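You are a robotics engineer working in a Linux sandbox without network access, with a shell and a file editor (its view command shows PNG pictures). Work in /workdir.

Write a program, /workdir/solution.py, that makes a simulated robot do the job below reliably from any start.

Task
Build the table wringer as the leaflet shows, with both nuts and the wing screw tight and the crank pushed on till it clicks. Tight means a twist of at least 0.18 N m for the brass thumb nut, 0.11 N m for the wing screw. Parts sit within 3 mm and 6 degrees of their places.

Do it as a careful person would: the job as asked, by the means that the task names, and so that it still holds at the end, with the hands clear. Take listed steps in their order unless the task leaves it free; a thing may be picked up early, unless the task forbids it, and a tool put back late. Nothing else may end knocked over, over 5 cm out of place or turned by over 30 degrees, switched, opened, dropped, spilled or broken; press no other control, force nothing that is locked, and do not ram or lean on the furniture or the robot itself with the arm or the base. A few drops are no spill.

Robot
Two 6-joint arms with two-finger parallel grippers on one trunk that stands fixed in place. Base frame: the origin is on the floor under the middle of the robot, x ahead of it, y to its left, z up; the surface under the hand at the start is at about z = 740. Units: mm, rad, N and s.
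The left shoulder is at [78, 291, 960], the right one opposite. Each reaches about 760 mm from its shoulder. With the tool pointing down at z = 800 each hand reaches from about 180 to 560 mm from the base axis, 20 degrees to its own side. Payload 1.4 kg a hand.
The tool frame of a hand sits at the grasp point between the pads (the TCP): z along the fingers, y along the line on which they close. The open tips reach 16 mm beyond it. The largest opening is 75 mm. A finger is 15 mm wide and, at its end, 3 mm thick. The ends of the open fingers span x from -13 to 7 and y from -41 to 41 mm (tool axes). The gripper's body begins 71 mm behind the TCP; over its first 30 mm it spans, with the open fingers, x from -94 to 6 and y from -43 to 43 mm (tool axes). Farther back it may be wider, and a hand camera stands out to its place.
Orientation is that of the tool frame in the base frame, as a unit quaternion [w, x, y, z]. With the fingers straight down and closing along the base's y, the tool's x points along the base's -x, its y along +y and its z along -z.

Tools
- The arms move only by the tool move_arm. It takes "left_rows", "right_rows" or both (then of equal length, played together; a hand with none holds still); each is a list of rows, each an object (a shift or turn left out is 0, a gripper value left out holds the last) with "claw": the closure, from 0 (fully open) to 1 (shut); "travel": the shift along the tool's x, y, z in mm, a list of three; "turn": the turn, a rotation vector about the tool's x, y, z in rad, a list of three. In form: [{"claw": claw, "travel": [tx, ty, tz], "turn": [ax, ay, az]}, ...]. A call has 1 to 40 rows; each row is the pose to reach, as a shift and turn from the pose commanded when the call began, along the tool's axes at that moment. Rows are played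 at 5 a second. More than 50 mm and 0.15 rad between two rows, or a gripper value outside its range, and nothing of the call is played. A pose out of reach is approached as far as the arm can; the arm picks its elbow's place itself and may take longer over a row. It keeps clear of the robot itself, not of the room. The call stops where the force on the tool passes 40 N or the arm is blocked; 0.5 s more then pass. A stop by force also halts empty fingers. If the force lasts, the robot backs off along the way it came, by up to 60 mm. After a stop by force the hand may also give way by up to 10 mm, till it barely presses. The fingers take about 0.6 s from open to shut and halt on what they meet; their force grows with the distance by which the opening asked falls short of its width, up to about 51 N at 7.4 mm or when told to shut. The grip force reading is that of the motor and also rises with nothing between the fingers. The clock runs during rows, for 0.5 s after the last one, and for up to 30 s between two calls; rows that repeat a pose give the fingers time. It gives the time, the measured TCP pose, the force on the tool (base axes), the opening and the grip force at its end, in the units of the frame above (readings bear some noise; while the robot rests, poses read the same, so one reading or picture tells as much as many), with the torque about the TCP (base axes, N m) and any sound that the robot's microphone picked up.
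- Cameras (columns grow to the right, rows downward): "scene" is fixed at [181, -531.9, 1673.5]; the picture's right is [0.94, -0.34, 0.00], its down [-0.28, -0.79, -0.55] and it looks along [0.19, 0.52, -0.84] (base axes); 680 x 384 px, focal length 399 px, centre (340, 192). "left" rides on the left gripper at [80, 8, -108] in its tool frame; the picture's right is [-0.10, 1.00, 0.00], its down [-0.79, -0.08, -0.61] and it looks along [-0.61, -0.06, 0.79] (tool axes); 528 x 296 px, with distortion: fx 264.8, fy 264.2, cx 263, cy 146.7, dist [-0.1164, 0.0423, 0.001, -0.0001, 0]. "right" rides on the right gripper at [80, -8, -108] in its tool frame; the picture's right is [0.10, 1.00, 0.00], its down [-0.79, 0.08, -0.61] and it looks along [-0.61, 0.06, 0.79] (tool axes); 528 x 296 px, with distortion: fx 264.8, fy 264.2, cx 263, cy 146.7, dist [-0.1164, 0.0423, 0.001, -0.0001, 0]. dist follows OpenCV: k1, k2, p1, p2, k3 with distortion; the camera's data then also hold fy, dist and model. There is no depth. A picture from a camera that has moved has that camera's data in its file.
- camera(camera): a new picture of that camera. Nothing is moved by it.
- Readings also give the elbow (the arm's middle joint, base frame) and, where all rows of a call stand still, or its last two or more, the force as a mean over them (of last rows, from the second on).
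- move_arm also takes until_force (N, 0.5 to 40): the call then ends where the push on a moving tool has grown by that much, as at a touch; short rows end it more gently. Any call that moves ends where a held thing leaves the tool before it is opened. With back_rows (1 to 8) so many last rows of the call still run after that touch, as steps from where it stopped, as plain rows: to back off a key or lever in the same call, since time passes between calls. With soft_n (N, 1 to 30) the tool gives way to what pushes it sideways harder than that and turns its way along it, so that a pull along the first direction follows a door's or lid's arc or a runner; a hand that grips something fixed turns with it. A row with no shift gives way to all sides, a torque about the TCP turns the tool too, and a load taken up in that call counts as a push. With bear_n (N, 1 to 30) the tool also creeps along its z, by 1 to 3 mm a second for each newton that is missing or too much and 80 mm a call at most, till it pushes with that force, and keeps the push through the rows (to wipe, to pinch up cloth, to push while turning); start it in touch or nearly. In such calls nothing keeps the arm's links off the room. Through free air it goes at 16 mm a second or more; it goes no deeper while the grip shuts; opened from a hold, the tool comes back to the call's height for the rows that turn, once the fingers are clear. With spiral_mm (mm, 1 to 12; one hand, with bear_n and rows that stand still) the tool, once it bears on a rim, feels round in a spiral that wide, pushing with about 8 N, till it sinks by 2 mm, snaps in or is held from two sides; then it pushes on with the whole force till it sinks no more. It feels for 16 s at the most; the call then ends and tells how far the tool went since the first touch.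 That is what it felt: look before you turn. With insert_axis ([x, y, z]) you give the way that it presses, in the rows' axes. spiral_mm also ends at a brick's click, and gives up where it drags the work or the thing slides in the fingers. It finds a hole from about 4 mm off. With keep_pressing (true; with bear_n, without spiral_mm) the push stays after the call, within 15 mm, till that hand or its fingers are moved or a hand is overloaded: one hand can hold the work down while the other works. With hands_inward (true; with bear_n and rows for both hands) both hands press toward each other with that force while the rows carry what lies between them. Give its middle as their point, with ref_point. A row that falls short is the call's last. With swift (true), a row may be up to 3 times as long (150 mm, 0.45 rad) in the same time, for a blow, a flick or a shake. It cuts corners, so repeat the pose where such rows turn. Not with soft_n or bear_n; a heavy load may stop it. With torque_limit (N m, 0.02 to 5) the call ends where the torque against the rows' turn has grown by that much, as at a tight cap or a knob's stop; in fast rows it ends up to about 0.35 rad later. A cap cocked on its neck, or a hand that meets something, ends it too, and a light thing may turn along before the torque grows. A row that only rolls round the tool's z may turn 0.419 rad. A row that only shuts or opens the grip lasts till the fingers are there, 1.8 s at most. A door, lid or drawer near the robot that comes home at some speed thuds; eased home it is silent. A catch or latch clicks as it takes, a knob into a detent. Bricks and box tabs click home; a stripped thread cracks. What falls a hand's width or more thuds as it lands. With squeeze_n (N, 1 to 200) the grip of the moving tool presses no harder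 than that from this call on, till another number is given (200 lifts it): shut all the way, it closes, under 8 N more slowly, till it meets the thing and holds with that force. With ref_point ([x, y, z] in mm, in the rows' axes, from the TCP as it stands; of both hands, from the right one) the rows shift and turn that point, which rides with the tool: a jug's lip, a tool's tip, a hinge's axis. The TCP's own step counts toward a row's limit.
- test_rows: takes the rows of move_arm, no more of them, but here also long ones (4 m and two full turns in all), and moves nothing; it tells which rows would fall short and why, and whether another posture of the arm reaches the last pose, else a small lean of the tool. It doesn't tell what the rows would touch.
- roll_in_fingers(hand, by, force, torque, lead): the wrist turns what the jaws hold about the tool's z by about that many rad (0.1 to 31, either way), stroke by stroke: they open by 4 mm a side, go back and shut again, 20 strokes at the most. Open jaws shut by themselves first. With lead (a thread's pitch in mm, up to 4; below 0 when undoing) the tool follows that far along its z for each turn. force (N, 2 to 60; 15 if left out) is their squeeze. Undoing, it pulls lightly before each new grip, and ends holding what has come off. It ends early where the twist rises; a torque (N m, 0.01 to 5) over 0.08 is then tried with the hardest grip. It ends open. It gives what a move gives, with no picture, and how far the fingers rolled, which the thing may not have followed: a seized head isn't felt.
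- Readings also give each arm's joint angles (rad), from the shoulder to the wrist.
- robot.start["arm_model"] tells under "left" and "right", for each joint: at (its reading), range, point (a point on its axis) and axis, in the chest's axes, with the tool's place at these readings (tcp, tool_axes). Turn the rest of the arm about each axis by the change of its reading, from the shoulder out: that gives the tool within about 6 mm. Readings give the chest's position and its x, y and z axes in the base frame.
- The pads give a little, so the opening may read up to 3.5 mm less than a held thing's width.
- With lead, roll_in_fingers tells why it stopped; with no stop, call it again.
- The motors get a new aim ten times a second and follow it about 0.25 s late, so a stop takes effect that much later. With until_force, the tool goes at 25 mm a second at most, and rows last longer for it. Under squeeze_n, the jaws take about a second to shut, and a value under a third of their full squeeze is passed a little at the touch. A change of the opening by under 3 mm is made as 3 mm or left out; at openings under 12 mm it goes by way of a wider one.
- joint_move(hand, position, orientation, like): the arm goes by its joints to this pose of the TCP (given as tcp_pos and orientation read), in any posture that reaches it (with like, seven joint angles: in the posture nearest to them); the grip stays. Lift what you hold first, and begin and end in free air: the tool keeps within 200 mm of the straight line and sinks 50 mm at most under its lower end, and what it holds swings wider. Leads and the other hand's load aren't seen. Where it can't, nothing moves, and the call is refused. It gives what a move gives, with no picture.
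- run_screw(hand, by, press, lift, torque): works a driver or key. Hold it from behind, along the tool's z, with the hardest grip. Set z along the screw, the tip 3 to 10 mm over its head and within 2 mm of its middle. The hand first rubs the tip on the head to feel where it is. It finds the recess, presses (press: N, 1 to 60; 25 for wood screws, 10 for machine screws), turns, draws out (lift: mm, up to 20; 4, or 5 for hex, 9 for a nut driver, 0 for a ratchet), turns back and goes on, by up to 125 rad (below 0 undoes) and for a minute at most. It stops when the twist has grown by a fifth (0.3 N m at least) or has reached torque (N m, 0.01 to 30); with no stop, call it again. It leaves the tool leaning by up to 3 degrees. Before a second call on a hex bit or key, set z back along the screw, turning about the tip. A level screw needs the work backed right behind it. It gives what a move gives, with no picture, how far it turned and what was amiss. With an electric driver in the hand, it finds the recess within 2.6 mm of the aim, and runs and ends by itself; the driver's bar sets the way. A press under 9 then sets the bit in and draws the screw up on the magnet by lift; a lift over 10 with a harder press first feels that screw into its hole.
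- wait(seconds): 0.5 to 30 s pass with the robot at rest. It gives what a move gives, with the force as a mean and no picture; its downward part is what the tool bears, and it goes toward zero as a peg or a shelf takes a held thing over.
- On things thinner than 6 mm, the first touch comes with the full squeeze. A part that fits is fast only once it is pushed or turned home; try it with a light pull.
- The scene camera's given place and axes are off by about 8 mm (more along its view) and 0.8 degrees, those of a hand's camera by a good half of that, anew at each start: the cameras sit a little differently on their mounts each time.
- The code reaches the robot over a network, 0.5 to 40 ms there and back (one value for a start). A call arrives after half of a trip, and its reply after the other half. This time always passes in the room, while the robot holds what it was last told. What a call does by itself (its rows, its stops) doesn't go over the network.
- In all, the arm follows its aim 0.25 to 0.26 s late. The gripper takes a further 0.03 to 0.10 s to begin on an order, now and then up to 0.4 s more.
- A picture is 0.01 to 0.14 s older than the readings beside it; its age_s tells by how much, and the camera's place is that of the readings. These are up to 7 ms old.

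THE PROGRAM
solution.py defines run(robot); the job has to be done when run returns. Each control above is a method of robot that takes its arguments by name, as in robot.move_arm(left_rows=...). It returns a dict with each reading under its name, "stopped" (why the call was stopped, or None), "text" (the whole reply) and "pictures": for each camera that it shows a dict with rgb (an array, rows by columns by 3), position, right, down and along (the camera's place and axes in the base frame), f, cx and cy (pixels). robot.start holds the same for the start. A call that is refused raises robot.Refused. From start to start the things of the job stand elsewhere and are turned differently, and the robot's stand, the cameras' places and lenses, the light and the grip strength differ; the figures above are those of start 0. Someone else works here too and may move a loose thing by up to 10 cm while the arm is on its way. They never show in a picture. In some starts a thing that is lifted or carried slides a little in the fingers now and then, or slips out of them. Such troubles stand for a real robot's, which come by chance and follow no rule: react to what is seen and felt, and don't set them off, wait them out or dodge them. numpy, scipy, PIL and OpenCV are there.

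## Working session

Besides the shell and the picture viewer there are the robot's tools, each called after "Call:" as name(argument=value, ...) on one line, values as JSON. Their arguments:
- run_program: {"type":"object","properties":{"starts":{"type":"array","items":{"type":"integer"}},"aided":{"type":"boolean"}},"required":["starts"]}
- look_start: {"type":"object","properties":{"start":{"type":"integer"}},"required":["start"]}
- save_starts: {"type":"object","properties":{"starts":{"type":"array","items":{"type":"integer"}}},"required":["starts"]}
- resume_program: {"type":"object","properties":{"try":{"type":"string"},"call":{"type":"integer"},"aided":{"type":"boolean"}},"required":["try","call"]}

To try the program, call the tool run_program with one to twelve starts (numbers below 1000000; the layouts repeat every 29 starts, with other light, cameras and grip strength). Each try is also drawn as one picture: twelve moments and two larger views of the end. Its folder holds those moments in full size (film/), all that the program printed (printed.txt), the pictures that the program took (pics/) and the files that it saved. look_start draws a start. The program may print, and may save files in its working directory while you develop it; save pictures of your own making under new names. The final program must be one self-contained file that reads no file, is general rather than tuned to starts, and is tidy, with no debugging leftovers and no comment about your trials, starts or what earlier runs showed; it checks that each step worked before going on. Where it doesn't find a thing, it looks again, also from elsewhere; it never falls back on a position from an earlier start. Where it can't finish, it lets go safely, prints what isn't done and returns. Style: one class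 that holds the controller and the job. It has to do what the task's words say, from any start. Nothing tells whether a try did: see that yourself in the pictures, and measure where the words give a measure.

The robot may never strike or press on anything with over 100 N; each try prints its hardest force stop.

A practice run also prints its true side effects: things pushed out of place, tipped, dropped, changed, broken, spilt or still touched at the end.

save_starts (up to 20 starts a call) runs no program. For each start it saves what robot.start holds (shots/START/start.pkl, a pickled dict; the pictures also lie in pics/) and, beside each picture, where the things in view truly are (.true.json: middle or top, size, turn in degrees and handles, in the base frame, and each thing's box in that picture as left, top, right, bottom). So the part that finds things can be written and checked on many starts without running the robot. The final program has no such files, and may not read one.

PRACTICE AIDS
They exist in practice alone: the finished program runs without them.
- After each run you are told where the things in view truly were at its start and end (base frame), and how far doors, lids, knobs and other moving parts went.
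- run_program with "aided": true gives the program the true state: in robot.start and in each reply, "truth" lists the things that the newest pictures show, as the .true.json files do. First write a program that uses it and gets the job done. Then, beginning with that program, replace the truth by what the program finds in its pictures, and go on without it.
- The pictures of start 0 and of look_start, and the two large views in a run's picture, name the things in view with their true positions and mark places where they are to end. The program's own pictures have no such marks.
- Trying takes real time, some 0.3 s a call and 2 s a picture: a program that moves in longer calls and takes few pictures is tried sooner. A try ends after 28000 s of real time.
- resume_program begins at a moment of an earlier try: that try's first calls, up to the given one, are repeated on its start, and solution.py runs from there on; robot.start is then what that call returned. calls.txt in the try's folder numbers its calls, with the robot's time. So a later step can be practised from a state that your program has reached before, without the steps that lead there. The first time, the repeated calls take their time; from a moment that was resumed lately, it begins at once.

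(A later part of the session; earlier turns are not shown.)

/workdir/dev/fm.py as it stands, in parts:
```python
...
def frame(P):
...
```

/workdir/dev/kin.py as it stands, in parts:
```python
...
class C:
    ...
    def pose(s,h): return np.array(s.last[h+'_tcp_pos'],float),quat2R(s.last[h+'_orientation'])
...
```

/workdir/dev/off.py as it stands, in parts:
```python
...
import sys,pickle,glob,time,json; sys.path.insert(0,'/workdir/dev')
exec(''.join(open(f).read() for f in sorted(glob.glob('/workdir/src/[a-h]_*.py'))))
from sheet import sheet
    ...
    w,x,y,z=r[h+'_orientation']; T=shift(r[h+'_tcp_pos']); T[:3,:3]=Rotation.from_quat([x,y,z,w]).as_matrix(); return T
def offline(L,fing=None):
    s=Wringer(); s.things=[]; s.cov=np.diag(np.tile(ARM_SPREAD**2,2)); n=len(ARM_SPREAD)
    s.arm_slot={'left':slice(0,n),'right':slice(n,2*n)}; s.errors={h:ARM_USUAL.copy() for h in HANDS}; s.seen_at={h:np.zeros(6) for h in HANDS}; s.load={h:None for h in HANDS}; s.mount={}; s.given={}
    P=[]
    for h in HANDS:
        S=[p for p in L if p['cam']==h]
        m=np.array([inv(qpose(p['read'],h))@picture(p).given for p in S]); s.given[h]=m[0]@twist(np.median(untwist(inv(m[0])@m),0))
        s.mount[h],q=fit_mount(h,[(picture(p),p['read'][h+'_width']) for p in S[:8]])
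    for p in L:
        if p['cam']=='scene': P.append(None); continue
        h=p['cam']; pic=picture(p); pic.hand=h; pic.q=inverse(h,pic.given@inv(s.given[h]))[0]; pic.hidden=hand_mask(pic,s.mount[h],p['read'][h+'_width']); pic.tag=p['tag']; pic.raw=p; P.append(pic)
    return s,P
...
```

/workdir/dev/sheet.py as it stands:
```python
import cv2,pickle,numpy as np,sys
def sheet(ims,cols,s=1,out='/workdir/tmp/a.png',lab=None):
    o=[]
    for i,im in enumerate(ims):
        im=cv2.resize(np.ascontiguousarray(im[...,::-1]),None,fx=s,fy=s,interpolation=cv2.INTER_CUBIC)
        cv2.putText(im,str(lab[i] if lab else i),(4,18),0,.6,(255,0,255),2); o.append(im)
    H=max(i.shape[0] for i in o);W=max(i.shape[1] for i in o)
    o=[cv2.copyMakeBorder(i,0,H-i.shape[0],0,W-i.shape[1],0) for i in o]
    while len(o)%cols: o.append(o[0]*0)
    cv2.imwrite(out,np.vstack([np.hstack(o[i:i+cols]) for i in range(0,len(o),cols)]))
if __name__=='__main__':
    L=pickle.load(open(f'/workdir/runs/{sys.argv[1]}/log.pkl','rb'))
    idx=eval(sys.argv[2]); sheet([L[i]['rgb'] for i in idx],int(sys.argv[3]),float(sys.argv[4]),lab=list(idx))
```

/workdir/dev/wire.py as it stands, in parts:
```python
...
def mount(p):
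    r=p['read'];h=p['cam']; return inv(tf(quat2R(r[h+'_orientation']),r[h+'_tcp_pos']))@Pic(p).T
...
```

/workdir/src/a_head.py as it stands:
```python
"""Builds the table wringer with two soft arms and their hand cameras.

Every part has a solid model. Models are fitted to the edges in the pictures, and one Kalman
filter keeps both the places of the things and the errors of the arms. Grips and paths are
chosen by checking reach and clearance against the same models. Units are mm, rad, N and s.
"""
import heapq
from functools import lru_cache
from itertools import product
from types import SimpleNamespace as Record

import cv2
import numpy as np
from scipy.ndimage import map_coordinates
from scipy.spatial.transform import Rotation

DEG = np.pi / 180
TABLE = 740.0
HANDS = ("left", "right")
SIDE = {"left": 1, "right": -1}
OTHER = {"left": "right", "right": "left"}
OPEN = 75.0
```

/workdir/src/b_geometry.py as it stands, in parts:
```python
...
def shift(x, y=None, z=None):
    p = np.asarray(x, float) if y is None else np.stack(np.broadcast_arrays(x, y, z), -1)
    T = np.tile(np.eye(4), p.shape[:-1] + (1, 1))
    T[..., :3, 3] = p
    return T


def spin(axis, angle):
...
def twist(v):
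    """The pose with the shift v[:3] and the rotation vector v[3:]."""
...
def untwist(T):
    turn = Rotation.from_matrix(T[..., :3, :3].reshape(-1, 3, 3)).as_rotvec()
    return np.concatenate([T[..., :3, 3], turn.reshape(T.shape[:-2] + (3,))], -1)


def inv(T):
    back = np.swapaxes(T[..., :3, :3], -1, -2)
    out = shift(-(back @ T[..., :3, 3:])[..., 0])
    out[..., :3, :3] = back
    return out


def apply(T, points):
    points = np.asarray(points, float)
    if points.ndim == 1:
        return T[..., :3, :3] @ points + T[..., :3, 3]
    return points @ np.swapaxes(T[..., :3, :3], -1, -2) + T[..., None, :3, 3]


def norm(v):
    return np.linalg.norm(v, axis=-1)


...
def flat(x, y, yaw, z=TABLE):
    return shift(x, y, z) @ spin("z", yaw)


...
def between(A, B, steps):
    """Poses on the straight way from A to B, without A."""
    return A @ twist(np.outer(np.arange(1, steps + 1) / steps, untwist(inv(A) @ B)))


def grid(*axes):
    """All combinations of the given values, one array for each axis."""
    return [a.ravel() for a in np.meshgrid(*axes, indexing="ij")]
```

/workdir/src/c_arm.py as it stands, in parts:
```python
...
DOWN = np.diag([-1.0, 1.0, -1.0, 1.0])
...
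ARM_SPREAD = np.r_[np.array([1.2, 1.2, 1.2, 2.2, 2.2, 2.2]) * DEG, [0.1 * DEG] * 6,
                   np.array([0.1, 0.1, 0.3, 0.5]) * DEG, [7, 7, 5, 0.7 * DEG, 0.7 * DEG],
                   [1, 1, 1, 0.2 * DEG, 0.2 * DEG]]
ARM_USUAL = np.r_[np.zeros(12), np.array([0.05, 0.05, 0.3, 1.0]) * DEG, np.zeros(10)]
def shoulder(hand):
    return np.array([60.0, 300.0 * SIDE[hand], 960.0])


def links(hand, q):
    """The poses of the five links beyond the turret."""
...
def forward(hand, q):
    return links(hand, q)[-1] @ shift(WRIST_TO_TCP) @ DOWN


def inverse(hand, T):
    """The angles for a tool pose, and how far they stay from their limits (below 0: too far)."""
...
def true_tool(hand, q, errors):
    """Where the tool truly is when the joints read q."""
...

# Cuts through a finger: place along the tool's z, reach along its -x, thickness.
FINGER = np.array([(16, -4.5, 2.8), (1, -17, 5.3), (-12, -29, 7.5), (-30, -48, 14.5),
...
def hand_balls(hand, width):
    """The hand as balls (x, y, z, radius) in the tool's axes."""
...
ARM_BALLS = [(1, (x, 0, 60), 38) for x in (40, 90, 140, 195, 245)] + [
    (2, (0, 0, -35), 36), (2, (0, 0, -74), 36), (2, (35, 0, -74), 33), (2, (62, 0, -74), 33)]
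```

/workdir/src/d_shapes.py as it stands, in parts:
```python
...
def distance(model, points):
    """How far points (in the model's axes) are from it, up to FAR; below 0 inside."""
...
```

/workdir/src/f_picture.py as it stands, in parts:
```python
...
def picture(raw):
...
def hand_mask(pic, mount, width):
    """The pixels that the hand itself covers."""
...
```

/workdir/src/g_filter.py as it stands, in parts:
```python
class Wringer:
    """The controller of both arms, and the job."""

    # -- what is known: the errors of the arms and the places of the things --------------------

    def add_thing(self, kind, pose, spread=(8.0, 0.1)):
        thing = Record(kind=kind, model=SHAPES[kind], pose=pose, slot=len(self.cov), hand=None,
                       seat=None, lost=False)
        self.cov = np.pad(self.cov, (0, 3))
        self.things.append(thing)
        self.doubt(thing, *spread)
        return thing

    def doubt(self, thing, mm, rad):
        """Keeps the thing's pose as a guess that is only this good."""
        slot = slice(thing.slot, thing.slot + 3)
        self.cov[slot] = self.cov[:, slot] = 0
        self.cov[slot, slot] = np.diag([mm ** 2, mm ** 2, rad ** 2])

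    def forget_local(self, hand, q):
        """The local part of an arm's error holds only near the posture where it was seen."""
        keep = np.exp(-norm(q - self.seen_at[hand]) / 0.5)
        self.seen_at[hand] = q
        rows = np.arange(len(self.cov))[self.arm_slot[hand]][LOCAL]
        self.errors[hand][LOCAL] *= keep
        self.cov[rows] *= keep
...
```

View /workdir/tmp/b.png

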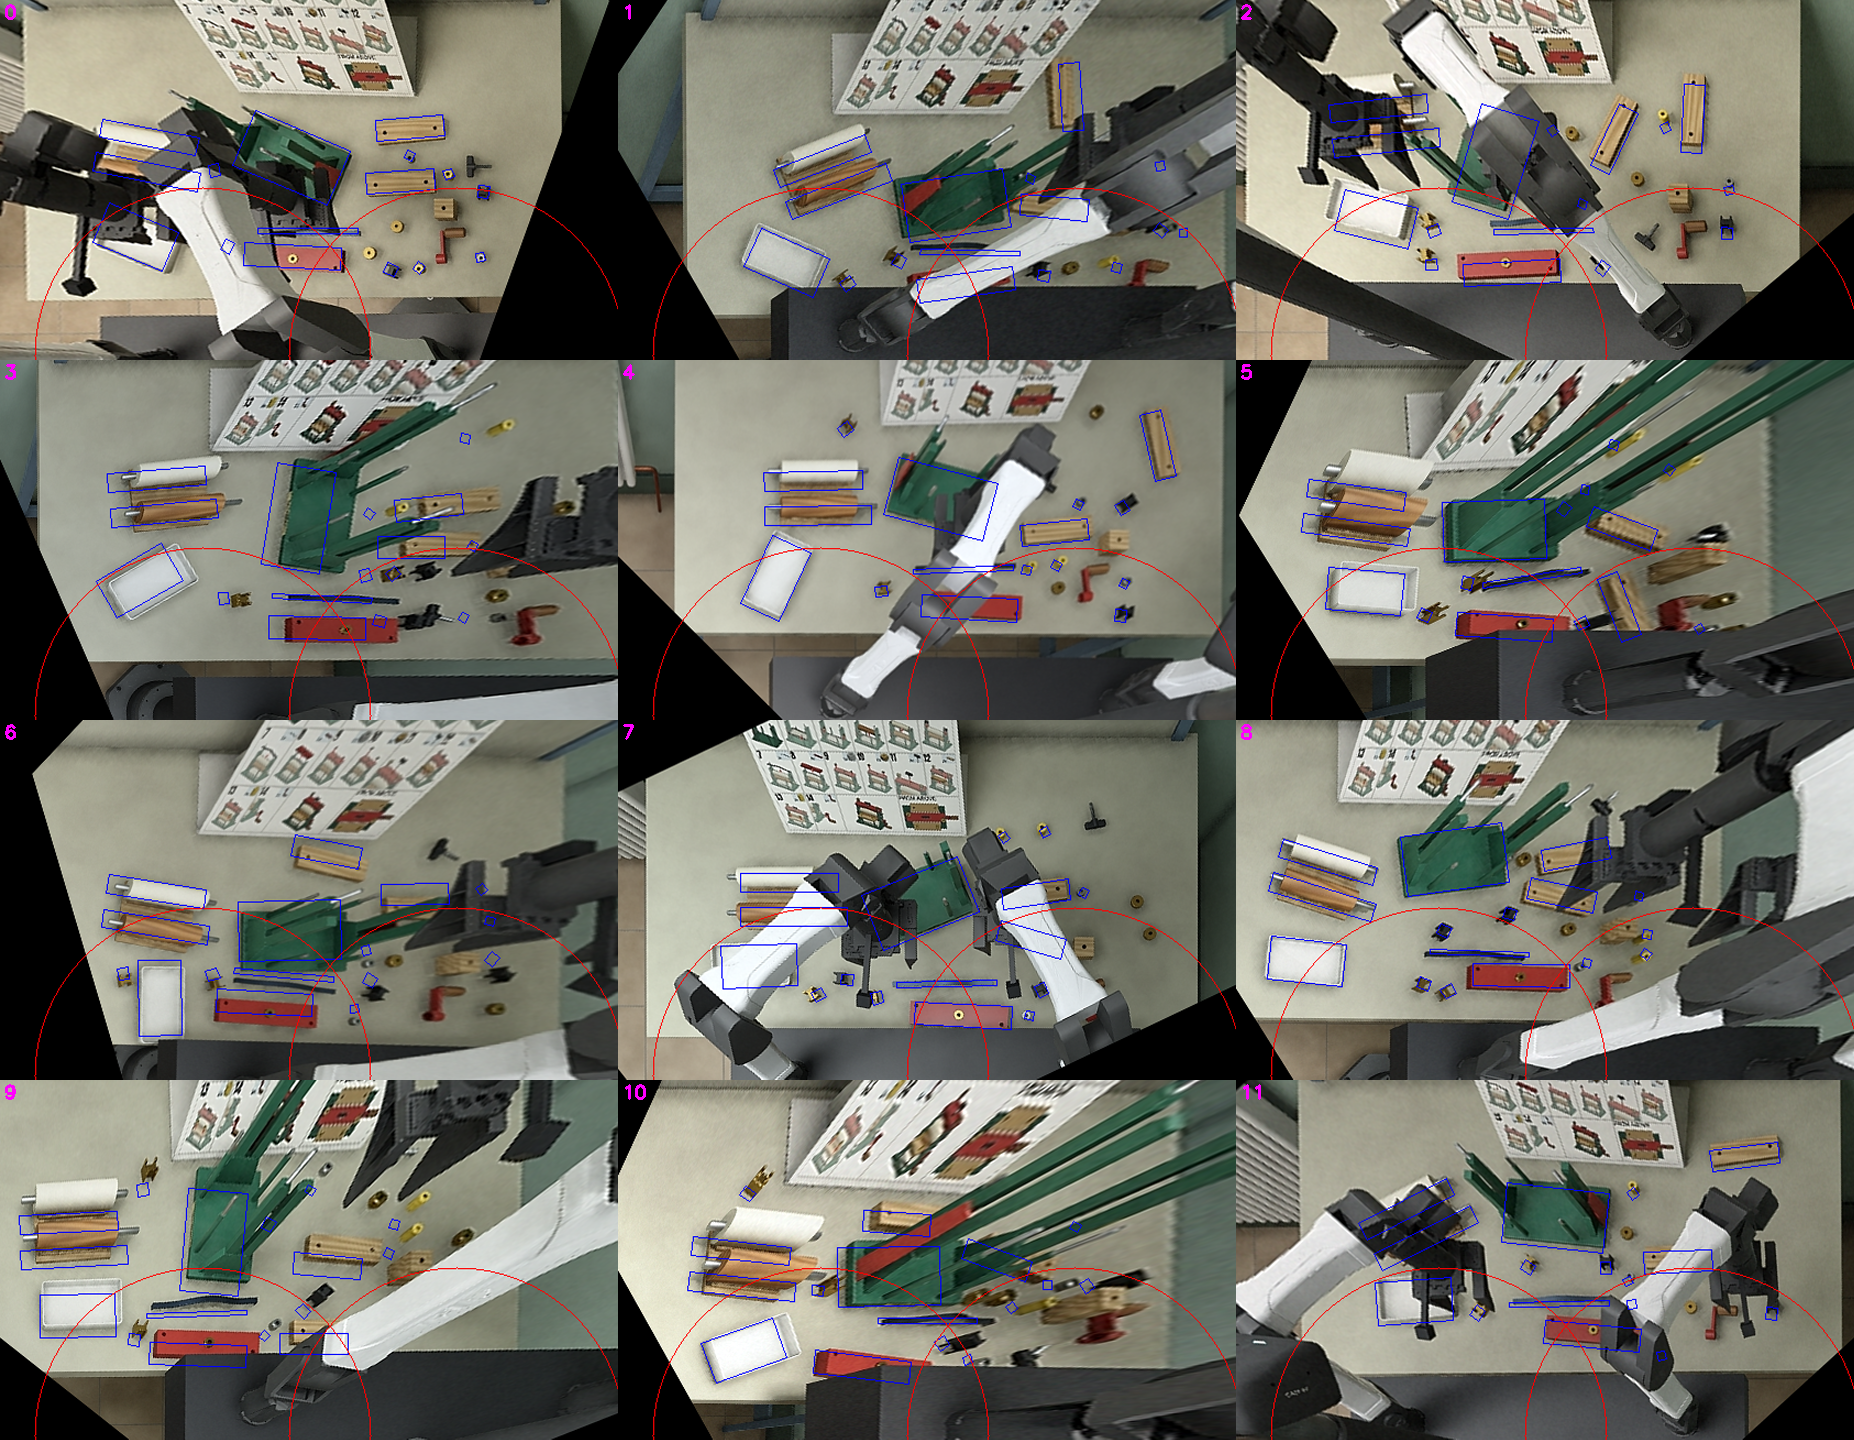

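```bash
cd /workdir; python3 - <<'E'
import re
s=open('src/g_filter.py').read()
s=s.replace('''    """The controller of both arms, and the job."""

''','''    """The controller of both arms, and the job."""

    def __init__(self, robot):
        self.robot, self.reply = robot, robot.start
        count = len(ARM_SPREAD)
        self.cov = np.diag(np.tile(ARM_SPREAD ** 2, 2))
        self.arm_slot = {"left": slice(0, count), "right": slice(count, 2 * count)}
        self.errors = {hand: ARM_USUAL.copy() for hand in HANDS}
        self.seen_at = {hand: np.zeros(6) for hand in HANDS}
        self.order = {hand: self.reading(hand) for hand in HANDS}
        self.opening = dict.fromkeys(HANDS, OPEN)
        self.load = dict.fromkeys(HANDS)
        self.mount, self.given = {}, {}
        self.things, self.frame, self.table = [], None, None
        self.random = np.random.default_rng(0)

''')
open('src/g_filter.py','w').write(s)
E
cat > src/i_motion.py <<'E'
    # -- moving: an order is a pose as the motors read it, all other poses are true ones --------

    def call(self, control, **arguments):
        self.reply = getattr(self.robot, control)(**arguments)
        return self.reply

    def reading(self, hand):
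        T = shift(self.reply[hand + "_tcp_pos"])
        T[:3, :3] = Rotation.from_quat(np.roll(self.reply[hand + "_orientation"], -1)).as_matrix()
        return T

    def width(self, hand):
        return self.reply[hand + "_width"]

    def truly(self, hand, order):
        return true_tool(hand, inverse(hand, order)[0], self.errors[hand])

    def tool(self, hand):
        return self.truly(hand, self.reading(hand))

    def aim(self, hand, T, rounds=3):
        """The order that brings the tool to a pose."""
        order = T
        for _ in range(rounds):
            q = inverse(hand, order)[0]
            order = T @ inv(true_tool(hand, q, self.errors[hand])) @ forward(hand, q)
        return order

    def reach(self, hand, T):
        return inverse(hand, self.aim(hand, T, 1))[1]

    def play(self, hand, orders, opening=None, hold=2, **options):
        """Plays orders as rows; tells whether they ran to their end."""
        orders = list(orders) + [orders[-1]] * hold
        while orders:
            steps = untwist(inv(self.order[hand]) @ np.array(orders[:40]))
            count = int(np.argmax(np.r_[norm(steps[:, 3:]) > 2.3, True]))
            rows = [{"travel": v[:3].tolist(), "turn": v[3:].tolist()} for v in steps[:count]]
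            if opening is not None:
                self.opening[hand] = opening
                rows[0]["claw"] = float(1 - opening / OPEN)
            if self.call("move_arm", **{hand + "_rows": rows}, **options)["stopped"]:
                self.order[hand] = self.reading(hand)
                return False
            self.order[hand], orders = orders[count - 1], orders[count:]
        return True

    def line(self, start, orders, step):
        """Rows from one order through others, at most `step` apart."""
        rows = [start]
        for order, mm in zip(orders, np.broadcast_to(step, len(orders))):
            v = untwist(inv(rows[-1]) @ order)
            count = max(norm(v[:3]) / mm, norm(v[3:]) / min(0.11, mm / 120), 1)
            rows += list(between(rows[-1], order, int(np.ceil(count))))
        return rows[1:]

    def move(self, hand, poses, step=25.0, **options):
        """Goes straight through one or more poses."""
        orders = self.aim(hand, np.reshape(poses, (-1, 4, 4)))
        return self.play(hand, self.line(self.order[hand], orders, step), **options)

    def settle(self, hand):
        """In free air the reading tells where the order truly leads."""
        self.order[hand] = between(self.order[hand], self.reading(hand), 2)[0]

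    def set_fingers(self, hand, opening, **options):
        self.play(hand, [self.order[hand]], float(np.clip(opening, 0, OPEN)), hold=1, **options)

    def look(self, hand):
        pic = picture(self.robot.camera(camera=hand)["pictures"][hand])
        pic.hand, pic.q = hand, inverse(hand, pic.given @ inv(self.given[hand]))[0]
        pic.hidden = hand_mask(pic, self.mount[hand], self.width(hand))
        return pic

    # -- clearance and paths --------------------------------------------------------------------

    def balls(self, hand, tools, opening):
        """The centres (for each tool pose) and the radii of the balls round a hand and its arm."""
        own, frames = hand_balls(hand, round(opening)), links(hand, inverse(hand, tools)[0])
        arm = np.stack([apply(frames[link], centre) for link, centre, _ in ARM_BALLS], -2)
        return (np.concatenate([apply(tools, own[:, :3]), arm], -2),
                np.r_[own[:, 3], [radius for *_, radius in ARM_BALLS]])

    def gaps(self, points, but=()):
        """How far points are from the table and from the things on it."""
        gap = np.minimum(points[..., 2] - TABLE, FAR)
        low, high = points.min(-2), points.max(-2)
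        for thing in self.things:
            if thing.hand or thing.lost or any(thing is other for other in but):
                continue
            corners = apply(thing.pose, thing.model.corners)
            a, b = corners.min(0) - FAR, corners.max(0) + FAR
            rows = np.flatnonzero(((high > a) & (low < b)).all(-1))
            i, j = np.nonzero(((points[rows] > a) & (points[rows] < b)).all(-1))
            near = rows[i], j
            gap[near] = np.minimum(gap[near], distance(thing.model, apply(inv(thing.pose), points[near])))
        return gap

    def clearance(self, hand, tools, opening, but=(), load=None):
        """The least gap round the hand, and what it holds, at each of a stack of poses."""
        centres, radii = self.balls(hand, tools, opening)
        if load:
            skin = apply(load.held, load.model.points[::len(load.model.points) // 120 + 1])
            centres = np.concatenate([centres, apply(tools, skin)], 1)
            radii = np.r_[radii, np.zeros(len(skin))]
        x, y, z = np.moveaxis(centres, -1, 0)
        body = np.min([np.maximum(x - 140, abs(y) - 220), np.hypot(x - 60, abs(y) - 300) - 60,
                       np.maximum(x - 120, z - 860)], 0)
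        gap = (np.minimum(self.gaps(centres, but), body) - radii).min(1)
        others, sizes = self.balls(OTHER[hand], self.tool(OTHER[hand]), OPEN)
        others = others[sizes > 20][None, :, None] - centres[:, None, radii > 20]
        return np.minimum(gap, (norm(others) - 115).min((1, 2)))

    def route(self, hand, goal):
        """Rows on a clear way to a pose, or None."""
        load, opening = self.load[hand], self.opening[hand] if not self.load[hand] else self.width(hand)
        ends = np.array([self.truly(hand, self.order[hand]), goal])
        room = self.clearance(hand, ends, opening, load=load)

        def check(q):
            tools = true_tool(hand, q, self.errors[hand])
            gap = self.clearance(hand, tools, opening, load=load)
            away = norm(tools[:, None, :3, 3] - ends[:, :3, 3])
            return gap, gap >= np.minimum((np.minimum(room, 12) - 2 + 0.15 * away).min(1), 22)

        def length(a, b):
            return norm((a - b) * (330, 330, 300, 200, 170, 120))

        nodes = inverse(hand, np.array([self.order[hand], self.aim(hand, goal)]))[0]
        edges = {}
        for count in (0, 40, 120, 300):
            share, spread = self.random.random((2, count, 1))
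            share = np.clip(1.6 * share - 0.3, 0, 1)
            base = forward(hand, nodes[0] + share * (nodes[1] - nodes[0]))
            noise = self.random.normal(size=(count, 6)) * spread * (45, 45, 20, 0.25, 0.25, 0.4)
            noise[:, 2:3] += 25 + 230 * self.random.random((count, 1)) * spread
            if count:
                q, margin = inverse(hand, shift(noise[:, :3]) @ base @ twist(noise * (0, 0, 0, 1, 1, 1)))
                q[:, 3] = np.minimum(q[:, 3], 1.47)
                q = q[inverse(hand, forward(hand, q))[1] > 0.04]
                nodes = np.r_[nodes, q[check(q)[1]]] if len(q) else nodes
            cost = length(nodes[:, None], nodes) + 30
            for (a, b), edge in edges.items():
                cost[a, b] = cost[a, b] if edge else np.inf
            for _ in range(count + 1):
                before = dijkstra(cost, indices=0, return_predecessors=True)[1]
                if before[1] < 0:
                    break
                chain = [1]
                while chain[0]:
                    chain.insert(0, before[chain[0]])
                for a, b in zip(chain, chain[1:]):
                    if (a, b) not in edges:
                        q = np.linspace(nodes[a], nodes[b], int(cost[a, b] / 18) + 2)[1:]
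                        gap, clear = check(q)
                        edges[a, b] = clear.all() and (q, gap)
                    if not edges[a, b]:
                        cost[a, b] = np.inf
                        break
                else:
                    q, gap = (np.concatenate(part) for part in zip(*map(edges.get, zip(chain, chain[1:]))))
                    return self.pace(hand, np.r_[nodes[:1], q], np.r_[room[0], gap])
        return None

    @staticmethod
    def pace(hand, q, gap):
        """Spreads rows over a path of joint angles, the closer the less room there is."""
        tools = forward(hand, q)
        v = untwist(inv(tools[:-1]) @ tools[1:])
        step = np.clip(1.3 * np.minimum(gap[1:], gap[:-1]), 12, 44)
        rows = np.r_[0, np.cumsum(np.maximum(norm(v[:, :3]) / step, norm(v[:, 3:]) / 0.1) + 1e-6)]
        at = np.linspace(0, rows[-1], int(rows[-1]) + 2)[1:]
        return forward(hand, np.stack([np.interp(at, rows, joint) for joint in q.T], 1))

    def travel(self, hand, goal, opening=None):
        """Goes to a pose in free air; the other hand makes room first."""
        if norm(self.reading(OTHER[hand])[:3, 3] - PARKED[OTHER[hand]][:3, 3]) > 60:
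            self.go(OTHER[hand], PARKED[OTHER[hand]])
        self.go(hand, goal, opening)

    def go(self, hand, goal, opening=None):
        rows = self.route(hand, goal)
        if rows is None:
            raise Setback(f"the {hand} hand finds no clear way")
        if not self.play(hand, self.line(self.order[hand], rows, 48), opening):
            raise Setback(f"the {hand} hand was stopped: {self.reply['stopped']}")

E
python3 - <<'E'
s=open('/workdir/src/a_head.py').read()
s=s.replace('import heapq\n','').replace('from scipy.spatial.transform','from scipy.sparse.csgraph import dijkstra\nfrom scipy.spatial.transform')
s=s.replace('OPEN = 75.0\n','''OPEN = 75.0


class Setback(Exception):
    """A step went wrong, and may be tried again."""
''')
open('/workdir/src/a_head.py','w').write(s)
s=open('/workdir/src/c_arm.py').read()
s=s.replace('''# Cuts through a finger''','''def pointing(hand, x, y, z, yaw, tilt):
    """A tool pose; y and the yaw (degrees) count toward the hand's own side."""
    return flat(x, y * SIDE[hand], yaw * SIDE[hand] * DEG, z) @ spin("y", -tilt * DEG) @ DOWN


PARKED = {hand: pointing(hand, 220, 520, 1020, 40, 10) for hand in HANDS}

# Cuts through a finger''')
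open('/workdir/src/c_arm.py','w').write(s)
E
cat runs/014_start8/calls.txt | head -8; ls runs/014_start8; ls runs/015_start29/pics | head -5
```

```text
1 1.3 s joint_move
2 2.3 s joint_move
3 3.4 s move_arm
4 4.1 s move_arm
5 4.9 s move_arm
6 5.6 s move_arm
7 6.3 s move_arm
8 7.1 s move_arm
calls.txt
film
film.png
o.txt
pics
printed.txt
solution.py
000_left.json
000_left.png
000_right.json
000_right.png
000_scene.json
```

```bash
cd /workdir; cat > src/fz_grips.py <<'E'
# ---------------------------------------------------------------------------------------------
# How each part may be gripped, and where it belongs.

def grips(points, yaws, tilts, width, depth=9.0, leans=(0,), best=10):
    """Tool poses in a part's axes that pinch it `depth` beyond the TCP; angles in degrees."""
    k, yaw, tilt, lean = grid(range(len(points)), yaws, tilts, leans)
    at = np.array(points, float)[k]
    poses = (shift(at) @ spin("z", yaw * DEG) @ spin("x", lean * DEG) @ spin("y", -tilt * DEG)
             @ DOWN @ shift(0, 0, -depth))
    return Record(poses=poses, width=width, tilts=tilt, leans=lean,
                  costs=((tilt - best) / 45) ** 2 + (at[:, 0] / 50) ** 2 + abs(lean) / 30)


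TILTS = (-30, -20, -10, 0, 10, 20, 30, 38, 45)
ROLLER_GRIPS = grips([(x, 0, 0) for x in (-45, -30, -15, 0, 15, 30, 45)], (0, 180), TILTS, 44, 4)
GRIPS = {
    "pan": grips([(x, 48.6, 13) for x in (-43, -20, 0, 20, 43)], (0, 180), TILTS[1:], 2.7),
    "bearing": grips([(0, 0, 12)], (90,), TILTS, 25.2, 7),
    "wooden roller": ROLLER_GRIPS,
    "top roller": ROLLER_GRIPS,
    "block": grips([(0, 0, 17)], (90,), TILTS, 25.2, 7),
    "spring": grips([(0, 0, 19)], (0,), TILTS, 12, 6),
    "beam": grips([(x, 0, 12) for x in (-20, 0, 20)], (0,), TILTS, 54, 7),
    "collar": grips([(0, 0, 10.5)], (0,), TILTS[1:], 19, 9.5),
    "nut": grips([(0, 0, 13)], (0,), TILTS[1:], 26.7, 7),
    "screw": grips([(0, 0, 51.5)], (90,), (-90, -70, -50, -42, 0, 42, 50, 70, 90), 49, best=0),
    "board": grips([(x, 0, 10.5) for x in (-20, 0, 20)], (0,), TILTS[1:], 50, 9.5),
    "guide": grips([(0, 0, 15)], (0,), TILTS, 20.2, 7),
    "crank": grips([(15.2, 28, 0)], (90, -90), TILTS, 6.3),
}
LEANING = grips([(x, 0, 6) for x in (-15, 0, 15)], (0,), (-15, 0, 15, 30), 50, 4, (-32, -25, 25, 32))
GRIPS["board"] = Record(**{key: value if key == "width" else np.r_[value, vars(LEANING)[key]]
                           for key, value in vars(GRIPS["board"]).items()})

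# The motions that leave a part as it was.
HALF_TURNS, ANY_TURN = spin("z", np.array([0, np.pi])), spin("z", np.arange(24) * 15 * DEG)
ROLLS = spin("x", np.array([0, -15, 15, -30, 30]) * DEG)
ALIKE = {"wooden roller": ROLLS, "top roller": ROLLS, "crank": np.eye(4)[None],
         "collar": ANY_TURN, "nut": ANY_TURN, "guide": ANY_TURN}


def seat(kind, x, y, z, touch, free, drops=(0,)):
    """A part's place in the frame. It may first touch at the height `touch`, is clear of all
    at the height `free`, and may be let go up to so far above its place."""
    return Record(kind=kind, pose=shift(x, y, z), touch=touch - z, free=free - z, drops=drops,
                  axis=np.array([0, 0, 1.0]))


STEPS = [
    [seat("pan", 0, 0, 12, 116, 185, (0, 8, 16, 25))],
    [seat("bearing", 100 * s, 0, 56, 173, 226, (0, 10, 20, 30, 40, 50)) for s in SIGNS],
    [seat("wooden roller", 0, 0, 78, 195, 232, (0, 8))],
    [seat("top roller", 0, 0, 122, 195, 232)],
    [seat("block", 100 * s, 0, 122, 173, 226, (0, 6, 12)) for s in SIGNS],
    [seat("spring", 0, 0, 142, 173, 222)],
    [seat("beam", 0, 0, 173, 217.5, 232)],
    [seat("collar", *stud, 189, 217.5, 232) for stud in STUDS],
    [seat("nut", *stud, 201, 217.5, 232) for stud in STUDS],
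    [seat("screw", 0, 0, 162, 193.1, 208)],
    [seat("board", 0, PIN_Y, 86, 97, 112), seat("board", 0, -PIN_Y, 86, 116, 131)],
    [seat("guide", PIN_X * s, -PIN_Y, 98, 116, 131) for s in SIGNS],
    [Record(kind="crank", pose=shift(120, 0, 78) @ spin("x", -90 * DEG), touch=17, free=37,
            drops=(0,), axis=np.array([1.0, 0, 0]))],
]


E
cat > src/j_plan.py <<'E'
    # -- choosing grips, and ways to bring a part from one place to another ---------------------

    @staticmethod
    def resting(thing, pose, cost=0.0):
        """A place from which a thing is lifted, or on which it is set down."""
        poses = pose @ ALIKE.get(thing.kind, HALF_TURNS)
        return Record(pose=pose, poses=poses, ends=poses, cost=cost, costs=np.zeros(len(poses)),
                      way=np.outer((0, 15, 35, 55), (0, 0, 1)), slack=10, allowed=True, rated=None)

    def seating(self, spot):
        """The place of a part in the frame."""
        pose, axis = self.frame.pose @ spot.pose, self.frame.pose[:3, :3] @ spot.axis
        turns = {"screw": ANY_TURN, "crank": spin("x", np.arange(24) * 15 * DEG)}.get(
            spot.kind, ALIKE.get(spot.kind, HALF_TURNS))
        k, drop = grid(range(len(turns)), spot.drops)
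        ends = pose @ turns[k]
        way = np.outer(np.linspace(0, spot.free, int(spot.free / 18) + 2), axis)
        allowed = GRIPS["screw"].tilts == 0 if spot.kind == "screw" else True
        return Record(pose=pose, poses=shift(np.outer(drop, axis)) @ ends, ends=ends, cost=0.0,
                      costs=drop / 30, way=way, slack=6, allowed=allowed, rated=None)

    def rate(self, thing, place, exact=True):
        """Finds what each grip costs at a place, for each hand, and in which of its poses."""
        grip, kept = GRIPS[thing.kind], (thing.pose, thing.hand)
        thing.pose, thing.hand = place.pose, None
        drop = norm(place.poses[:, :3, 3] - place.ends[:, :3, 3])[:, None]
        share = np.maximum(1 - drop / np.maximum(norm(place.way), 1e-6), 0)
        tools = (shift(share[..., None] * place.way) @ place.poses[:, None])[:, None] @ grip.poses[:, None]
        costs = []
        for hand in HANDS:
            margin = self.reach(hand, tools[:, :, [0, -1]]).min(-1)
            cost = np.where((margin > 0.04) & place.allowed, place.costs[:, None] + grip.costs / 2
                            + 2 * np.maximum(1 - margin / 0.2, 0) ** 2, np.inf)
            if exact:
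                self.add_clearance(hand, tools, cost, grip.width + place.slack)
            else:
                low = apply(tools[:, :, 0], hand_balls(hand, round(grip.width))[::3, :3])[..., 2].min(-1)
                cost[low < TABLE + 2] = np.inf
            costs.append(cost)
        thing.pose, thing.hand = kept
        place.rated, place.best, place.exact = np.min(costs, 1), np.argmin(costs, 1), exact
        return place

    def add_clearance(self, hand, tools, cost, opening):
        """Adds a cost for lack of room, wherever that may decide between the poses of a grip."""
        done = np.zeros(cost.shape, bool)
        while True:
            best = cost.argmin(0), np.arange(cost.shape[1])
            todo = ~done[best] & np.isfinite(cost[best])
            if not todo.any():
                return
            pick = best[0][todo], best[1][todo]
            paths = tools[pick]
            gap = self.clearance(hand, paths[:, 0], opening, alone=True)
            clear = gap > 1.5
            if clear.any():
                rest = self.clearance(hand, paths[clear, 1:].reshape(-1, 4, 4), opening, alone=True)
                gap[clear] = np.minimum(gap[clear], rest.reshape(clear.sum(), -1).min(1))
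            cost[pick] += np.where(gap > 1.5, 3 * np.maximum(1 - gap / 7, 0) ** 2, np.inf)
            done[pick] = True

    def free_spots(self, thing, keep_clear=(), room=22):
        """Poses on the table where a thing has room, with the room that it has there."""
        folds = FOLDS.get(thing.kind, 2)
        turns = np.arange(0, 2 * np.pi / folds - 0.01, 30 * DEG) if folds else [0]
        x, y, yaw = grid(np.arange(190, 640, 30), np.arange(-600, 601, 30), turns)
        lying = LYING.get(thing.kind, np.eye(4))
        poses = flat(x, y, yaw) @ shift(-apply(lying, thing.model.middle) * (1, 1, 0)) @ lying
        skin = apply(poses, thing.model.points[::len(thing.model.points) // 40 + 1])
        skin[..., 2] = TABLE + 8
        good = (apply_planes(self.table, skin) < 0).all(1)
        poses, skin = poses[good], skin[good]
        gap = self.gaps(skin, [thing]).min(1)
        for pose, model in keep_clear:
            inside = distance(model, apply(inv(pose), skin).reshape(-1, 3)).reshape(len(skin), -1)
            gap = np.minimum(gap, inside.min(1) + room)
        return poses[gap > room], gap[gap > room]

    def stopovers(self, thing, goal):
        """Places on which a thing may be set down to be gripped anew."""
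        poses, gap = self.free_spots(thing)
        xy = apply(poses, thing.model.middle)[:, :2]
        spans = np.array([norm(xy - shoulder(hand)[:2]) for hand in HANDS])
        places, taken = [], np.zeros(len(poses), bool)
        for wish in (spans.max(0), abs(spans[0] - 330), abs(spans[1] - 330)) * 3:
            k = np.argmin(np.where(taken, np.inf, wish - 2 * np.minimum(gap, 45)))
            here = (norm(xy - xy[k]) < 1) & ~taken
            places += [self.resting(thing, pose, 0.5) for pose in poses[here]]
            taken |= norm(xy - xy[k]) < 50
        return places

    def plan(self, thing, goal):
        """The legs (hand, grip, from, to) that bring a thing to a place at the least cost."""
        places = [self.rate(thing, self.resting(thing, thing.pose)), self.rate(thing, goal)]
        if not np.isfinite(goal.rated).any() or not np.isfinite(places[0].rated).any():
            raise Setback(f"no grip on the {thing.kind} is within reach")
        if (places[0].rated + goal.rated).min() > 4:
            places += [self.rate(thing, place, False) for place in self.stopovers(thing, goal)]
        while True:
            rated = np.array([place.rated.ravel() + place.cost for place in places])
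            legs = rated[:, None] + rated + 2
            before = dijkstra(legs.min(-1), indices=0, return_predecessors=True)[1]
            if before[1] < 0:
                raise Setback(f"no grips lead the {thing.kind} to its place")
            chain = [1]
            while chain[0]:
                chain.insert(0, before[chain[0]])
            if all(places[k].exact for k in chain):
                break
            for k in chain:
                if not places[k].exact:
                    self.rate(thing, places[k])
        found = []
        for a, b in zip(chain, chain[1:]):
            side, k = np.unravel_index(legs[a, b].argmin(), goal.rated.shape)
            found.append(Record(hand=HANDS[side], grip=GRIPS[thing.kind].poses[k], cost=legs[a, b].min(),
                                start=places[a], first=places[a].best[side, k],
                                end=places[b], last=places[b].best[side, k]))
        return found

E
python3 - <<'E'
s=open('/workdir/src/i_motion.py').read()
s=s.replace('''        """How far points are from the table and from the things on it."""
        gap = np.minimum(points[..., 2] - TABLE, FAR)
''','''        """How far points (in groups) are from the things on the table."""
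        gap = np.full(points.shape[:-1], FAR)
''')
s=s.replace('def clearance(self, hand, tools, opening, but=(), load=None):','def clearance(self, hand, tools, opening, but=(), load=None, alone=False):')
s=s.replace('''        gap = (np.minimum(self.gaps(centres, but), body) - radii).min(1)
''','''        floor = (z - radii).min(1) - TABLE
        gap = np.minimum((np.minimum(self.gaps(centres, but), body) - radii).min(1),
                         floor + 5 * np.clip(floor - 1, 0, 1))
        if alone:
            return gap
''')
open('/workdir/src/i_motion.py','w').write(s)
s=open('/workdir/src/b_geometry.py').read()
s=s.replace('''def grid(''','''def apply_planes(planes, points):
    """How far points lie outside a convex outline in x and y, given by its planes."""
    return (points[..., :2] @ planes[:, :2].T + planes[:, 2]).max(-1)


def grid(''')
open('/workdir/src/b_geometry.py','w').write(s)
s=open('/workdir/dev/off.py').read()
s=s.replace("[a-h]_*.py","[a-y]*.py")
s=s.replace("def offline(L,fing=None):\n    s=Wringer(); s.things=[]; s.cov=np.diag(np.tile(ARM_SPREAD**2,2)); n=len(ARM_SPREAD)\n    s.arm_slot={'left':slice(0,n),'right':slice(n,2*n)}; s.errors={h:ARM_USUAL.copy() for h in HANDS}; s.seen_at={h:np.zeros(6) for h in HANDS}; s.load={h:None for h in HANDS}; s.mount={}; s.given={}\n","def blank():\n    return Wringer(Record(start={k:v for h in HANDS for k,v in ((h+'_tcp_pos',PARKED[h][:3,3]),(h+'_orientation',np.roll(Rotation.from_matrix(PARKED[h][:3,:3]).as_quat(),1)),(h+'_width',75))}))\ndef offline(L,fing=None):\n    s=blank()\n")
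open('/workdir/dev/off.py','w').write(s)
E
cat > dev/fmap.py <<'E'
from off import *
def station(x,y,yaw,v=False):
    s=blank(); s.frame=s.add_thing('frame',flat(x,y,yaw*DEG)); out=[]
    for step in STEPS:
        for spot in step:
            th=s.add_thing(spot.kind,s.frame.pose@spot.pose); pl=s.rate(th,s.seating(spot)); r=pl.rated
            out.append((spot.kind,r.min(1)))
            if v:
                o=''
                for i in(0,1):
                    k=r[i].argmin(); g=GRIPS[spot.kind]; b=pl.best[i,k]
                    o+=f'   {HANDS[i]} {r[i,k]:.1f} '+(f'tilt {g.tilts[k]} lean {g.leans[k]} at {apply(g.poses[k],[0,0,9]).round()} drop {pl.costs[b]*30:.0f} n {np.isfinite(r[i]).sum()}' if np.isfinite(r[i,k]) else '')
                print(spot.kind,spot.pose[:2,3],o)
    return out
if __name__=='__main__':
    t=time.time(); station(*eval(sys.argv[1]),v=True); print(time.time()-t)
E
cd dev; python3 fmap.py 350,0,-90; python3 fmap.py 330,-100,-145
```

```text
pan [0. 0.]    left 0.9 tilt 20 lean 0 at [ 0. 49. 13.] drop 25 n 11   right 0.9 tilt 20 lean 0 at [ 0. 49. 13.] drop 25 n 13
bearing [100.   0.]    left inf    right 2.8 tilt 0 lean 0 at [ 0.  0. 10.] drop 50 n 1
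bearing [-100.    0.]    left inf    right inf 
wooden roller [0. 0.]    left 1.8 tilt 20 lean 0 at [-43.   0.  -5.] drop 0 n 1   right 1.1 tilt 10 lean 0 at [29.  0. -5.] drop 0 n 5
top roller [0. 0.]    left 1.1 tilt 10 lean 0 at [-29.   0.  -5.] drop 0 n 7   right 1.0 tilt 20 lean 0 at [-2.  0. -5.] drop 0 n 10
block [100.   0.]    left inf    right inf 
block [-100.    0.]    left inf    right inf 
spring [0. 0.]    left 1.0 tilt 20 lean 0 at [ 1.  0. 16.] drop 0 n 2   right 1.0 tilt 20 lean 0 at [ 1.  0. 16.] drop 0 n 2
beam [0. 0.]    left 1.0 tilt 20 lean 0 at [ 1.  0. 10.] drop 0 n 6   right 1.0 tilt 20 lean 0 at [ 1.  0. 10.] drop 0 n 6
collar [100.  -16.5]    left 1.6 tilt 30 lean 0 at [-0.  0. 11.] drop 0 n 5   right 1.1 tilt -10 lean 0 at [ 0.  0. 11.] drop 0 n 6
collar [-100.    16.5]    left 0.9 tilt 10 lean 0 at [-0.  0. 11.] drop 0 n 8   right 1.6 tilt 30 lean 0 at [-0.  0. 11.] drop 0 n 3
nut [100.  -16.5]    left 1.0 tilt 30 lean 0 at [ 1.  0. 11.] drop 0 n 5   right 1.1 tilt -10 lean 0 at [-0.  0. 11.] drop 0 n 6
nut [-100.    16.5]    left 0.9 tilt 10 lean 0 at [ 0.  0. 11.] drop 0 n 8   right 1.0 tilt 30 lean 0 at [ 1.  0. 11.] drop 0 n 3
screw [0. 0.]    left inf    right inf 
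board [ 0.  57.6]    left inf    right inf 
board [  0.  -57.6]    left inf    right inf 
guide [ 60.  -57.6]    left inf    right inf 
guide [-60.  -57.6]    left inf    right inf 
crank [120.   0.]    left inf    right 0.0 tilt 10 lean 0 at [15. 28.  0.] drop 0 n 7
1.7768850326538086
pan [0. 0.]    left 1.6 tilt 0 lean 0 at [-43.  49.  13.] drop 16 n 7   right 0.8 tilt 10 lean 0 at [ 0. 49. 13.] drop 25 n 3
bearing [100.   0.]    left inf    right inf 
bearing [-100.    0.]    left inf    right inf 
wooden roller [0. 0.]    left inf    right 1.3 tilt 0 lean 0 at [30.  0. -5.] drop 0 n 1
top roller [0. 0.]    left inf    right 1.1 tilt 0 lean 0 at [15.  0. -5.] drop 0 n 3
block [100.   0.]    left inf    right inf 
block [-100.    0.]    left inf    right inf 
spring [0. 0.]    left inf    right 1.5 tilt 0 lean 0 at [ 0.  0. 16.] drop 0 n 1
beam [0. 0.]    left inf    right 1.1 tilt 10 lean 0 at [20.  0. 10.] drop 0 n 3
collar [100.  -16.5]    left 1.4 tilt -20 lean 0 at [ 0.  0. 11.] drop 0 n 1   right inf 
collar [-100.    16.5]    left 1.6 tilt 30 lean 0 at [-0.  0. 11.] drop 0 n 4   right 1.3 tilt -10 lean 0 at [ 0.  0. 11.] drop 0 n 7
nut [100.  -16.5]    left 1.2 tilt -20 lean 0 at [-1.  0. 11.] drop 0 n 1   right inf 
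nut [-100.    16.5]    left 1.0 tilt 30 lean 0 at [ 1.  0. 11.] drop 0 n 4   right 0.9 tilt 20 lean 0 at [ 1.  0. 11.] drop 0 n 7
screw [0. 0.]    left inf    right 1.6 tilt 0 lean 0 at [ 0.  0. 52.] drop 0 n 1
board [ 0.  57.6]    left inf    right inf 
board [  0.  -57.6]    left inf    right inf 
guide [ 60.  -57.6]    left inf    right 1.2 tilt -20 lean 0 at [-1.  0. 13.] drop 0 n 1
guide [-60.  -57.6]    left 1.3 tilt 45 lean 0 at [ 1.  0. 14.] drop 0 n 2   right 1.0 tilt 10 lean 0 at [ 0.  0. 13.] drop 0 n 7
crank [120.   0.]    left inf    right 0.0 tilt 10 lean 0 at [15. 28.  0.] drop 0 n 7
1.8804988861083984
```

```bash
cd /workdir/dev; cat > clr.py <<'E'
from off import *
s=blank(); s.frame=s.add_thing('frame',flat(400,0,0))
def handgap(T,w,but=()):
    b=hand_balls('left',round(w)); c=apply(T,b[:,:3]); g=s.gaps(c,but)-b[:,3]; k=g.argmin(1); return g.min(1),b[k]
for step in STEPS:
  for spot in step:
    th=s.add_thing(spot.kind,s.frame.pose@spot.pose)
    if spot.kind in sys.argv[1].split(','):
        g=GRIPS[spot.kind]
        if spot.kind=='board':
            g=grips([(0,0,6)],(0,),(-30,-15,0,15,30,45),50,4,(-40,-32,-25,-18,18,25,32,40))
            for lean in np.unique(g.leans):
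                m=g.leans==lean; T=th.pose@g.poses[m]; r=[handgap(shift(0,0,d)@T,56,[th]) for d in (0,15,30,45)]
                print(spot.pose[:2,3],lean,np.array([x[0] for x in r]).T.round().astype(int).tolist(),r[0][1][2].round())
            continue
        g=grips([apply(g.poses[0],[0,0,7])],(90,),np.arange(-40,61,10),g.width,7)
        for v in HALF_TURNS:
            print(spot.kind,spot.pose[:2,3],'body toward',(th.pose@v@g.poses[4])[:2,0]*-1)
            for d in (0,10,20,30,40,50,60):
                print(d,handgap(shift(0,0,d)@th.pose@v@g.poses,g.width+6,[th])[0].round().astype(int))
E
python3 clr.py bearing,block,board
```

```text
bearing [100.   0.] body toward [0. 1.]
0 [ -2 -14  -9 -15 -16 -20 -26 -35 -21 -15  -8]
10 [  1  -6  -9 -15 -15 -15 -22 -35 -15 -13  -8]
20 [  4   3  -9 -15 -15 -15 -19 -35 -16 -10  -8]
30 [  7   3  -9 -12 -11 -10 -16 -33 -16 -10  -8]
40 [  8   3  -6  -5  -1  -9 -11 -23 -13 -10  -6]
50 [  8   3   4   5   5  -9 -10 -12 -10 -10  -1]
60 [  8   8   8   8   5  -9  -9 -10  -9  -7   5]
bearing [100.   0.] body toward [-0. -1.]
0 [-14  -7  -9 -15 -16 -33 -23 -19 -21 -15  -8]
10 [ -6  -5  -9 -15 -15 -29 -23 -15 -15 -13  -6]
20 [ -2  -3  -9 -15 -15 -29 -24 -13 -11  -8  -1]
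30 [  2   3  -9 -12 -12 -29 -22 -12 -11  -4   2]
40 [  4   3  -6 -11 -11 -21 -15  -9  -8   1   6]
50 [  8   3  -2 -11 -11 -11 -11  -9  -2   6   8]
60 [  8   8  -2 -11 -11 -11 -11  -6   7   8   8]
bearing [-100.    0.] body toward [0. 1.]
0 [-14  -6  -9 -15 -16 -33 -23 -19 -21 -15  -8]
10 [ -6  -5  -9 -15 -15 -29 -23 -15 -15 -13  -7]
20 [ -2  -3  -9 -15 -15 -29 -24 -13 -11  -8  -2]
30 [ -2  -1  -9 -12 -12 -29 -22 -12 -10  -4  -1]
40 [  2   2  -6 -11 -11 -21 -15  -9  -8   1   2]
50 [  8   3  -2 -11 -11 -11 -11  -9  -2   6   8]
60 [  8   8  -2 -11 -11 -11 -11  -6   7   8   8]
bearing [-100.    0.] body toward [-0. -1.]
0 [-10 -14  -9 -15 -16 -20 -26 -35 -21 -15  -8]
10 [ -5  -6  -9 -15 -15 -15 -22 -35 -15 -13  -8]
20 [ -2  -2  -9 -15 -15 -15 -19 -35 -16 -10  -8]
30 [ -2  -1  -9 -12 -11 -10 -16 -33 -16 -10  -8]
40 [  2   2  -6  -5  -1  -9 -11 -23 -13 -10  -6]
50 [  8   3   4   5   5  -9 -10 -12 -10 -10  -1]
60 [  8   8   8   8   5  -9 -10 -10 -10  -7   5]
block [100.   0.] body toward [0. 1.]
0 [-6 -5 -5 -5 -5 -7 -6 -6 -5 -6 -6]
10 [-4 -4 -4 -4 -4 -4 -4 -4 -4 -4 -4]
20 [5 5 5 5 6 5 4 4 5 5 6]
30 [8 8 8 8 8 8 8 8 8 8 8]
40 [8 8 9 9 9 9 9 9 9 9 9]
50 [12 13 13 12 12 12 11 10 10 10 10]
60 [13 14 14 14 14 13 12 11 10 10 10]
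block [100.   0.] body toward [-0. -1.]
0 [ -6  -5  -5 -10 -10 -10  -5  -5  -5  -6  -6]
10 [-4 -4 -4 -6 -4 -4 -4 -4 -4 -4 -4]
20 [5 5 5 5 6 5 5 4 5 5 6]
30 [8 8 8 8 8 8 8 8 8 8 8]
40 [8 8 9 9 9 9 9 9 9 9 9]
50 [10 10 10 10 10 10 10 11 12 13 12]
60 [10 10 10 10 10 10 11 12 12 13 13]
block [-100.    0.] body toward [0. 1.]
0 [ -6  -6  -5 -10 -10 -10  -5  -5  -6  -6  -6]
10 [-4 -4 -4 -6 -4 -4 -4 -4 -4 -4 -3]
20 [5 5 5 5 6 5 5 4 5 5 6]
30 [8 8 8 8 8 8 8 8 8 8 8]
40 [8 8 9 9 9 9 9 9 9 9 9]
50 [10 10 10 10 10 10 10 11 12 13 12]
60 [10 10 10 10 10 10 11 12 12 13 13]
block [-100.    0.] body toward [-0. -1.]
0 [-6 -6 -6 -5 -5 -7 -6 -6 -6 -6 -6]
10 [-4 -4 -4 -4 -3 -4 -4 -4 -4 -4 -3]
20 [5 5 5 5 6 5 4 4 5 5 6]
30 [8 8 8 8 8 8 8 8 8 8 8]
40 [8 8 9 9 9 9 9 9 9 9 9]
50 [12 12 13 12 12 12 11 10 10 10 10]
60 [13 14 14 14 14 13 12 11 10 10 10]
[ 0.  57.6] -40 [[-5, -5, -5, -6], [10, 5, 6, 10], [11, 5, 7, 12], [10, 4, 6, 12], [10, 4, 6, 12], [10, 5, 6, 10]] [ -4. -30.  15.   2.]
[ 0.  57.6] -32 [[-10, -10, -10, -10], [4, 4, 3, 3], [10, 5, 4, 9], [10, 4, 4, 9], [9, 4, 4, 8], [10, 5, 4, 6]] [-11. -30.   5.   2.]
[ 0.  57.6] -25 [[-14, -14, -14, -14], [-3, -3, -3, -3], [8, 5, 3, 5], [7, 5, 3, 5], [7, 4, 3, 4], [7, 3, 0, 1]] [ -4. -30.  15.   2.]
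[ 0.  57.6] -18 [[-15, -15, -15, -15], [-9, -9, -9, -9], [3, -2, -1, -1], [1, -3, -2, -1], [1, -4, -4, -2], [1, -3, -7, -6]] [-83. -44. -56.   9.]
[ 0.  57.6] 18 [[-31, -25, -24, -16], [-31, -25, -16, -16], [-26, -16, -16, -16], [-24, -16, -16, -16], [-27, -17, -16, -16], [-28, -20, -16, -16]] [ -44.    0. -105.   33.]
[ 0.  57.6] 25 [[-37, -32, -33, -19], [-37, -30, -16, -16], [-31, -21, -15, -14], [-34, -29, -25, -16], [-29, -28, -25, -16], [-32, -26, -16, -16]] [ -44.    0. -105.   33.]
[ 0.  57.6] 32 [[-33, -35, -39, -24], [-32, -35, -22, -16], [-38, -27, -15, -16], [-31, -32, -32, -18], [-31, -32, -32, -18], [-38, -29, -20, -16]] [ -44.    0. -105.   33.]
[ 0.  57.6] 40 [[-33, -39, -37, -32], [-40, -39, -28, -20], [-35, -32, -22, -16], [-40, -28, -22, -18], [-40, -28, -24, -19], [-35, -32, -27, -16]] [ -44.    0. -105.   33.]
[  0.  -57.6] -40 [[-33, -39, -37, -33], [-40, -39, -28, -16], [-35, -32, -22, -16], [-40, -28, -22, -18], [-40, -28, -24, -19], [-35, -32, -27, -16]] [ -44.    0. -105.   33.]
[  0.  -57.6] -32 [[-33, -35, -38, -34], [-32, -35, -22, -16], [-38, -27, -18, -16], [-31, -32, -32, -18], [-31, -32, -33, -18], [-38, -29, -20, -16]] [ -44.    0. -105.   33.]
[  0.  -57.6] -25 [[-37, -36, -34, -29], [-37, -30, -17, -16], [-31, -21, -15, -14], [-34, -29, -25, -16], [-29, -28, -25, -16], [-32, -26, -16, -16]] [ -44.    0. -105.   33.]
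[  0.  -57.6] -18 [[-31, -29, -33, -26], [-31, -26, -16, -16], [-26, -16, -16, -16], [-25, -16, -16, -16], [-27, -17, -16, -16], [-28, -20, -16, -16]] [ -44.    0. -105.   33.]
[  0.  -57.6] 18 [[-15, -15, -15, -15], [-9, -9, -9, -9], [3, -2, -1, -1], [1, -3, -2, -1], [1, -4, -4, -2], [1, -3, -7, -6]] [-83.  44. -56.   9.]
[  0.  -57.6] 25 [[-14, -14, -14, -14], [-3, -3, -3, -3], [8, 5, 3, 5], [7, 5, 3, 5], [7, 4, 3, 4], [7, 3, 0, 1]] [-4. 30. 15.  2.]
[  0.  -57.6] 32 [[-10, -10, -10, -10], [4, 4, 3, 3], [10, 5, 4, 9], [10, 5, 4, 9], [9, 4, 4, 8], [10, 5, 4, 6]] [-11.  30.   5.   2.]
[  0.  -57.6] 40 [[-5, -5, -5, -6], [10, 5, 6, 10], [11, 5, 7, 12], [10, 4, 6, 12], [10, 4, 6, 12], [10, 5, 6, 10]] [-4. 30. 15.  2.]
```

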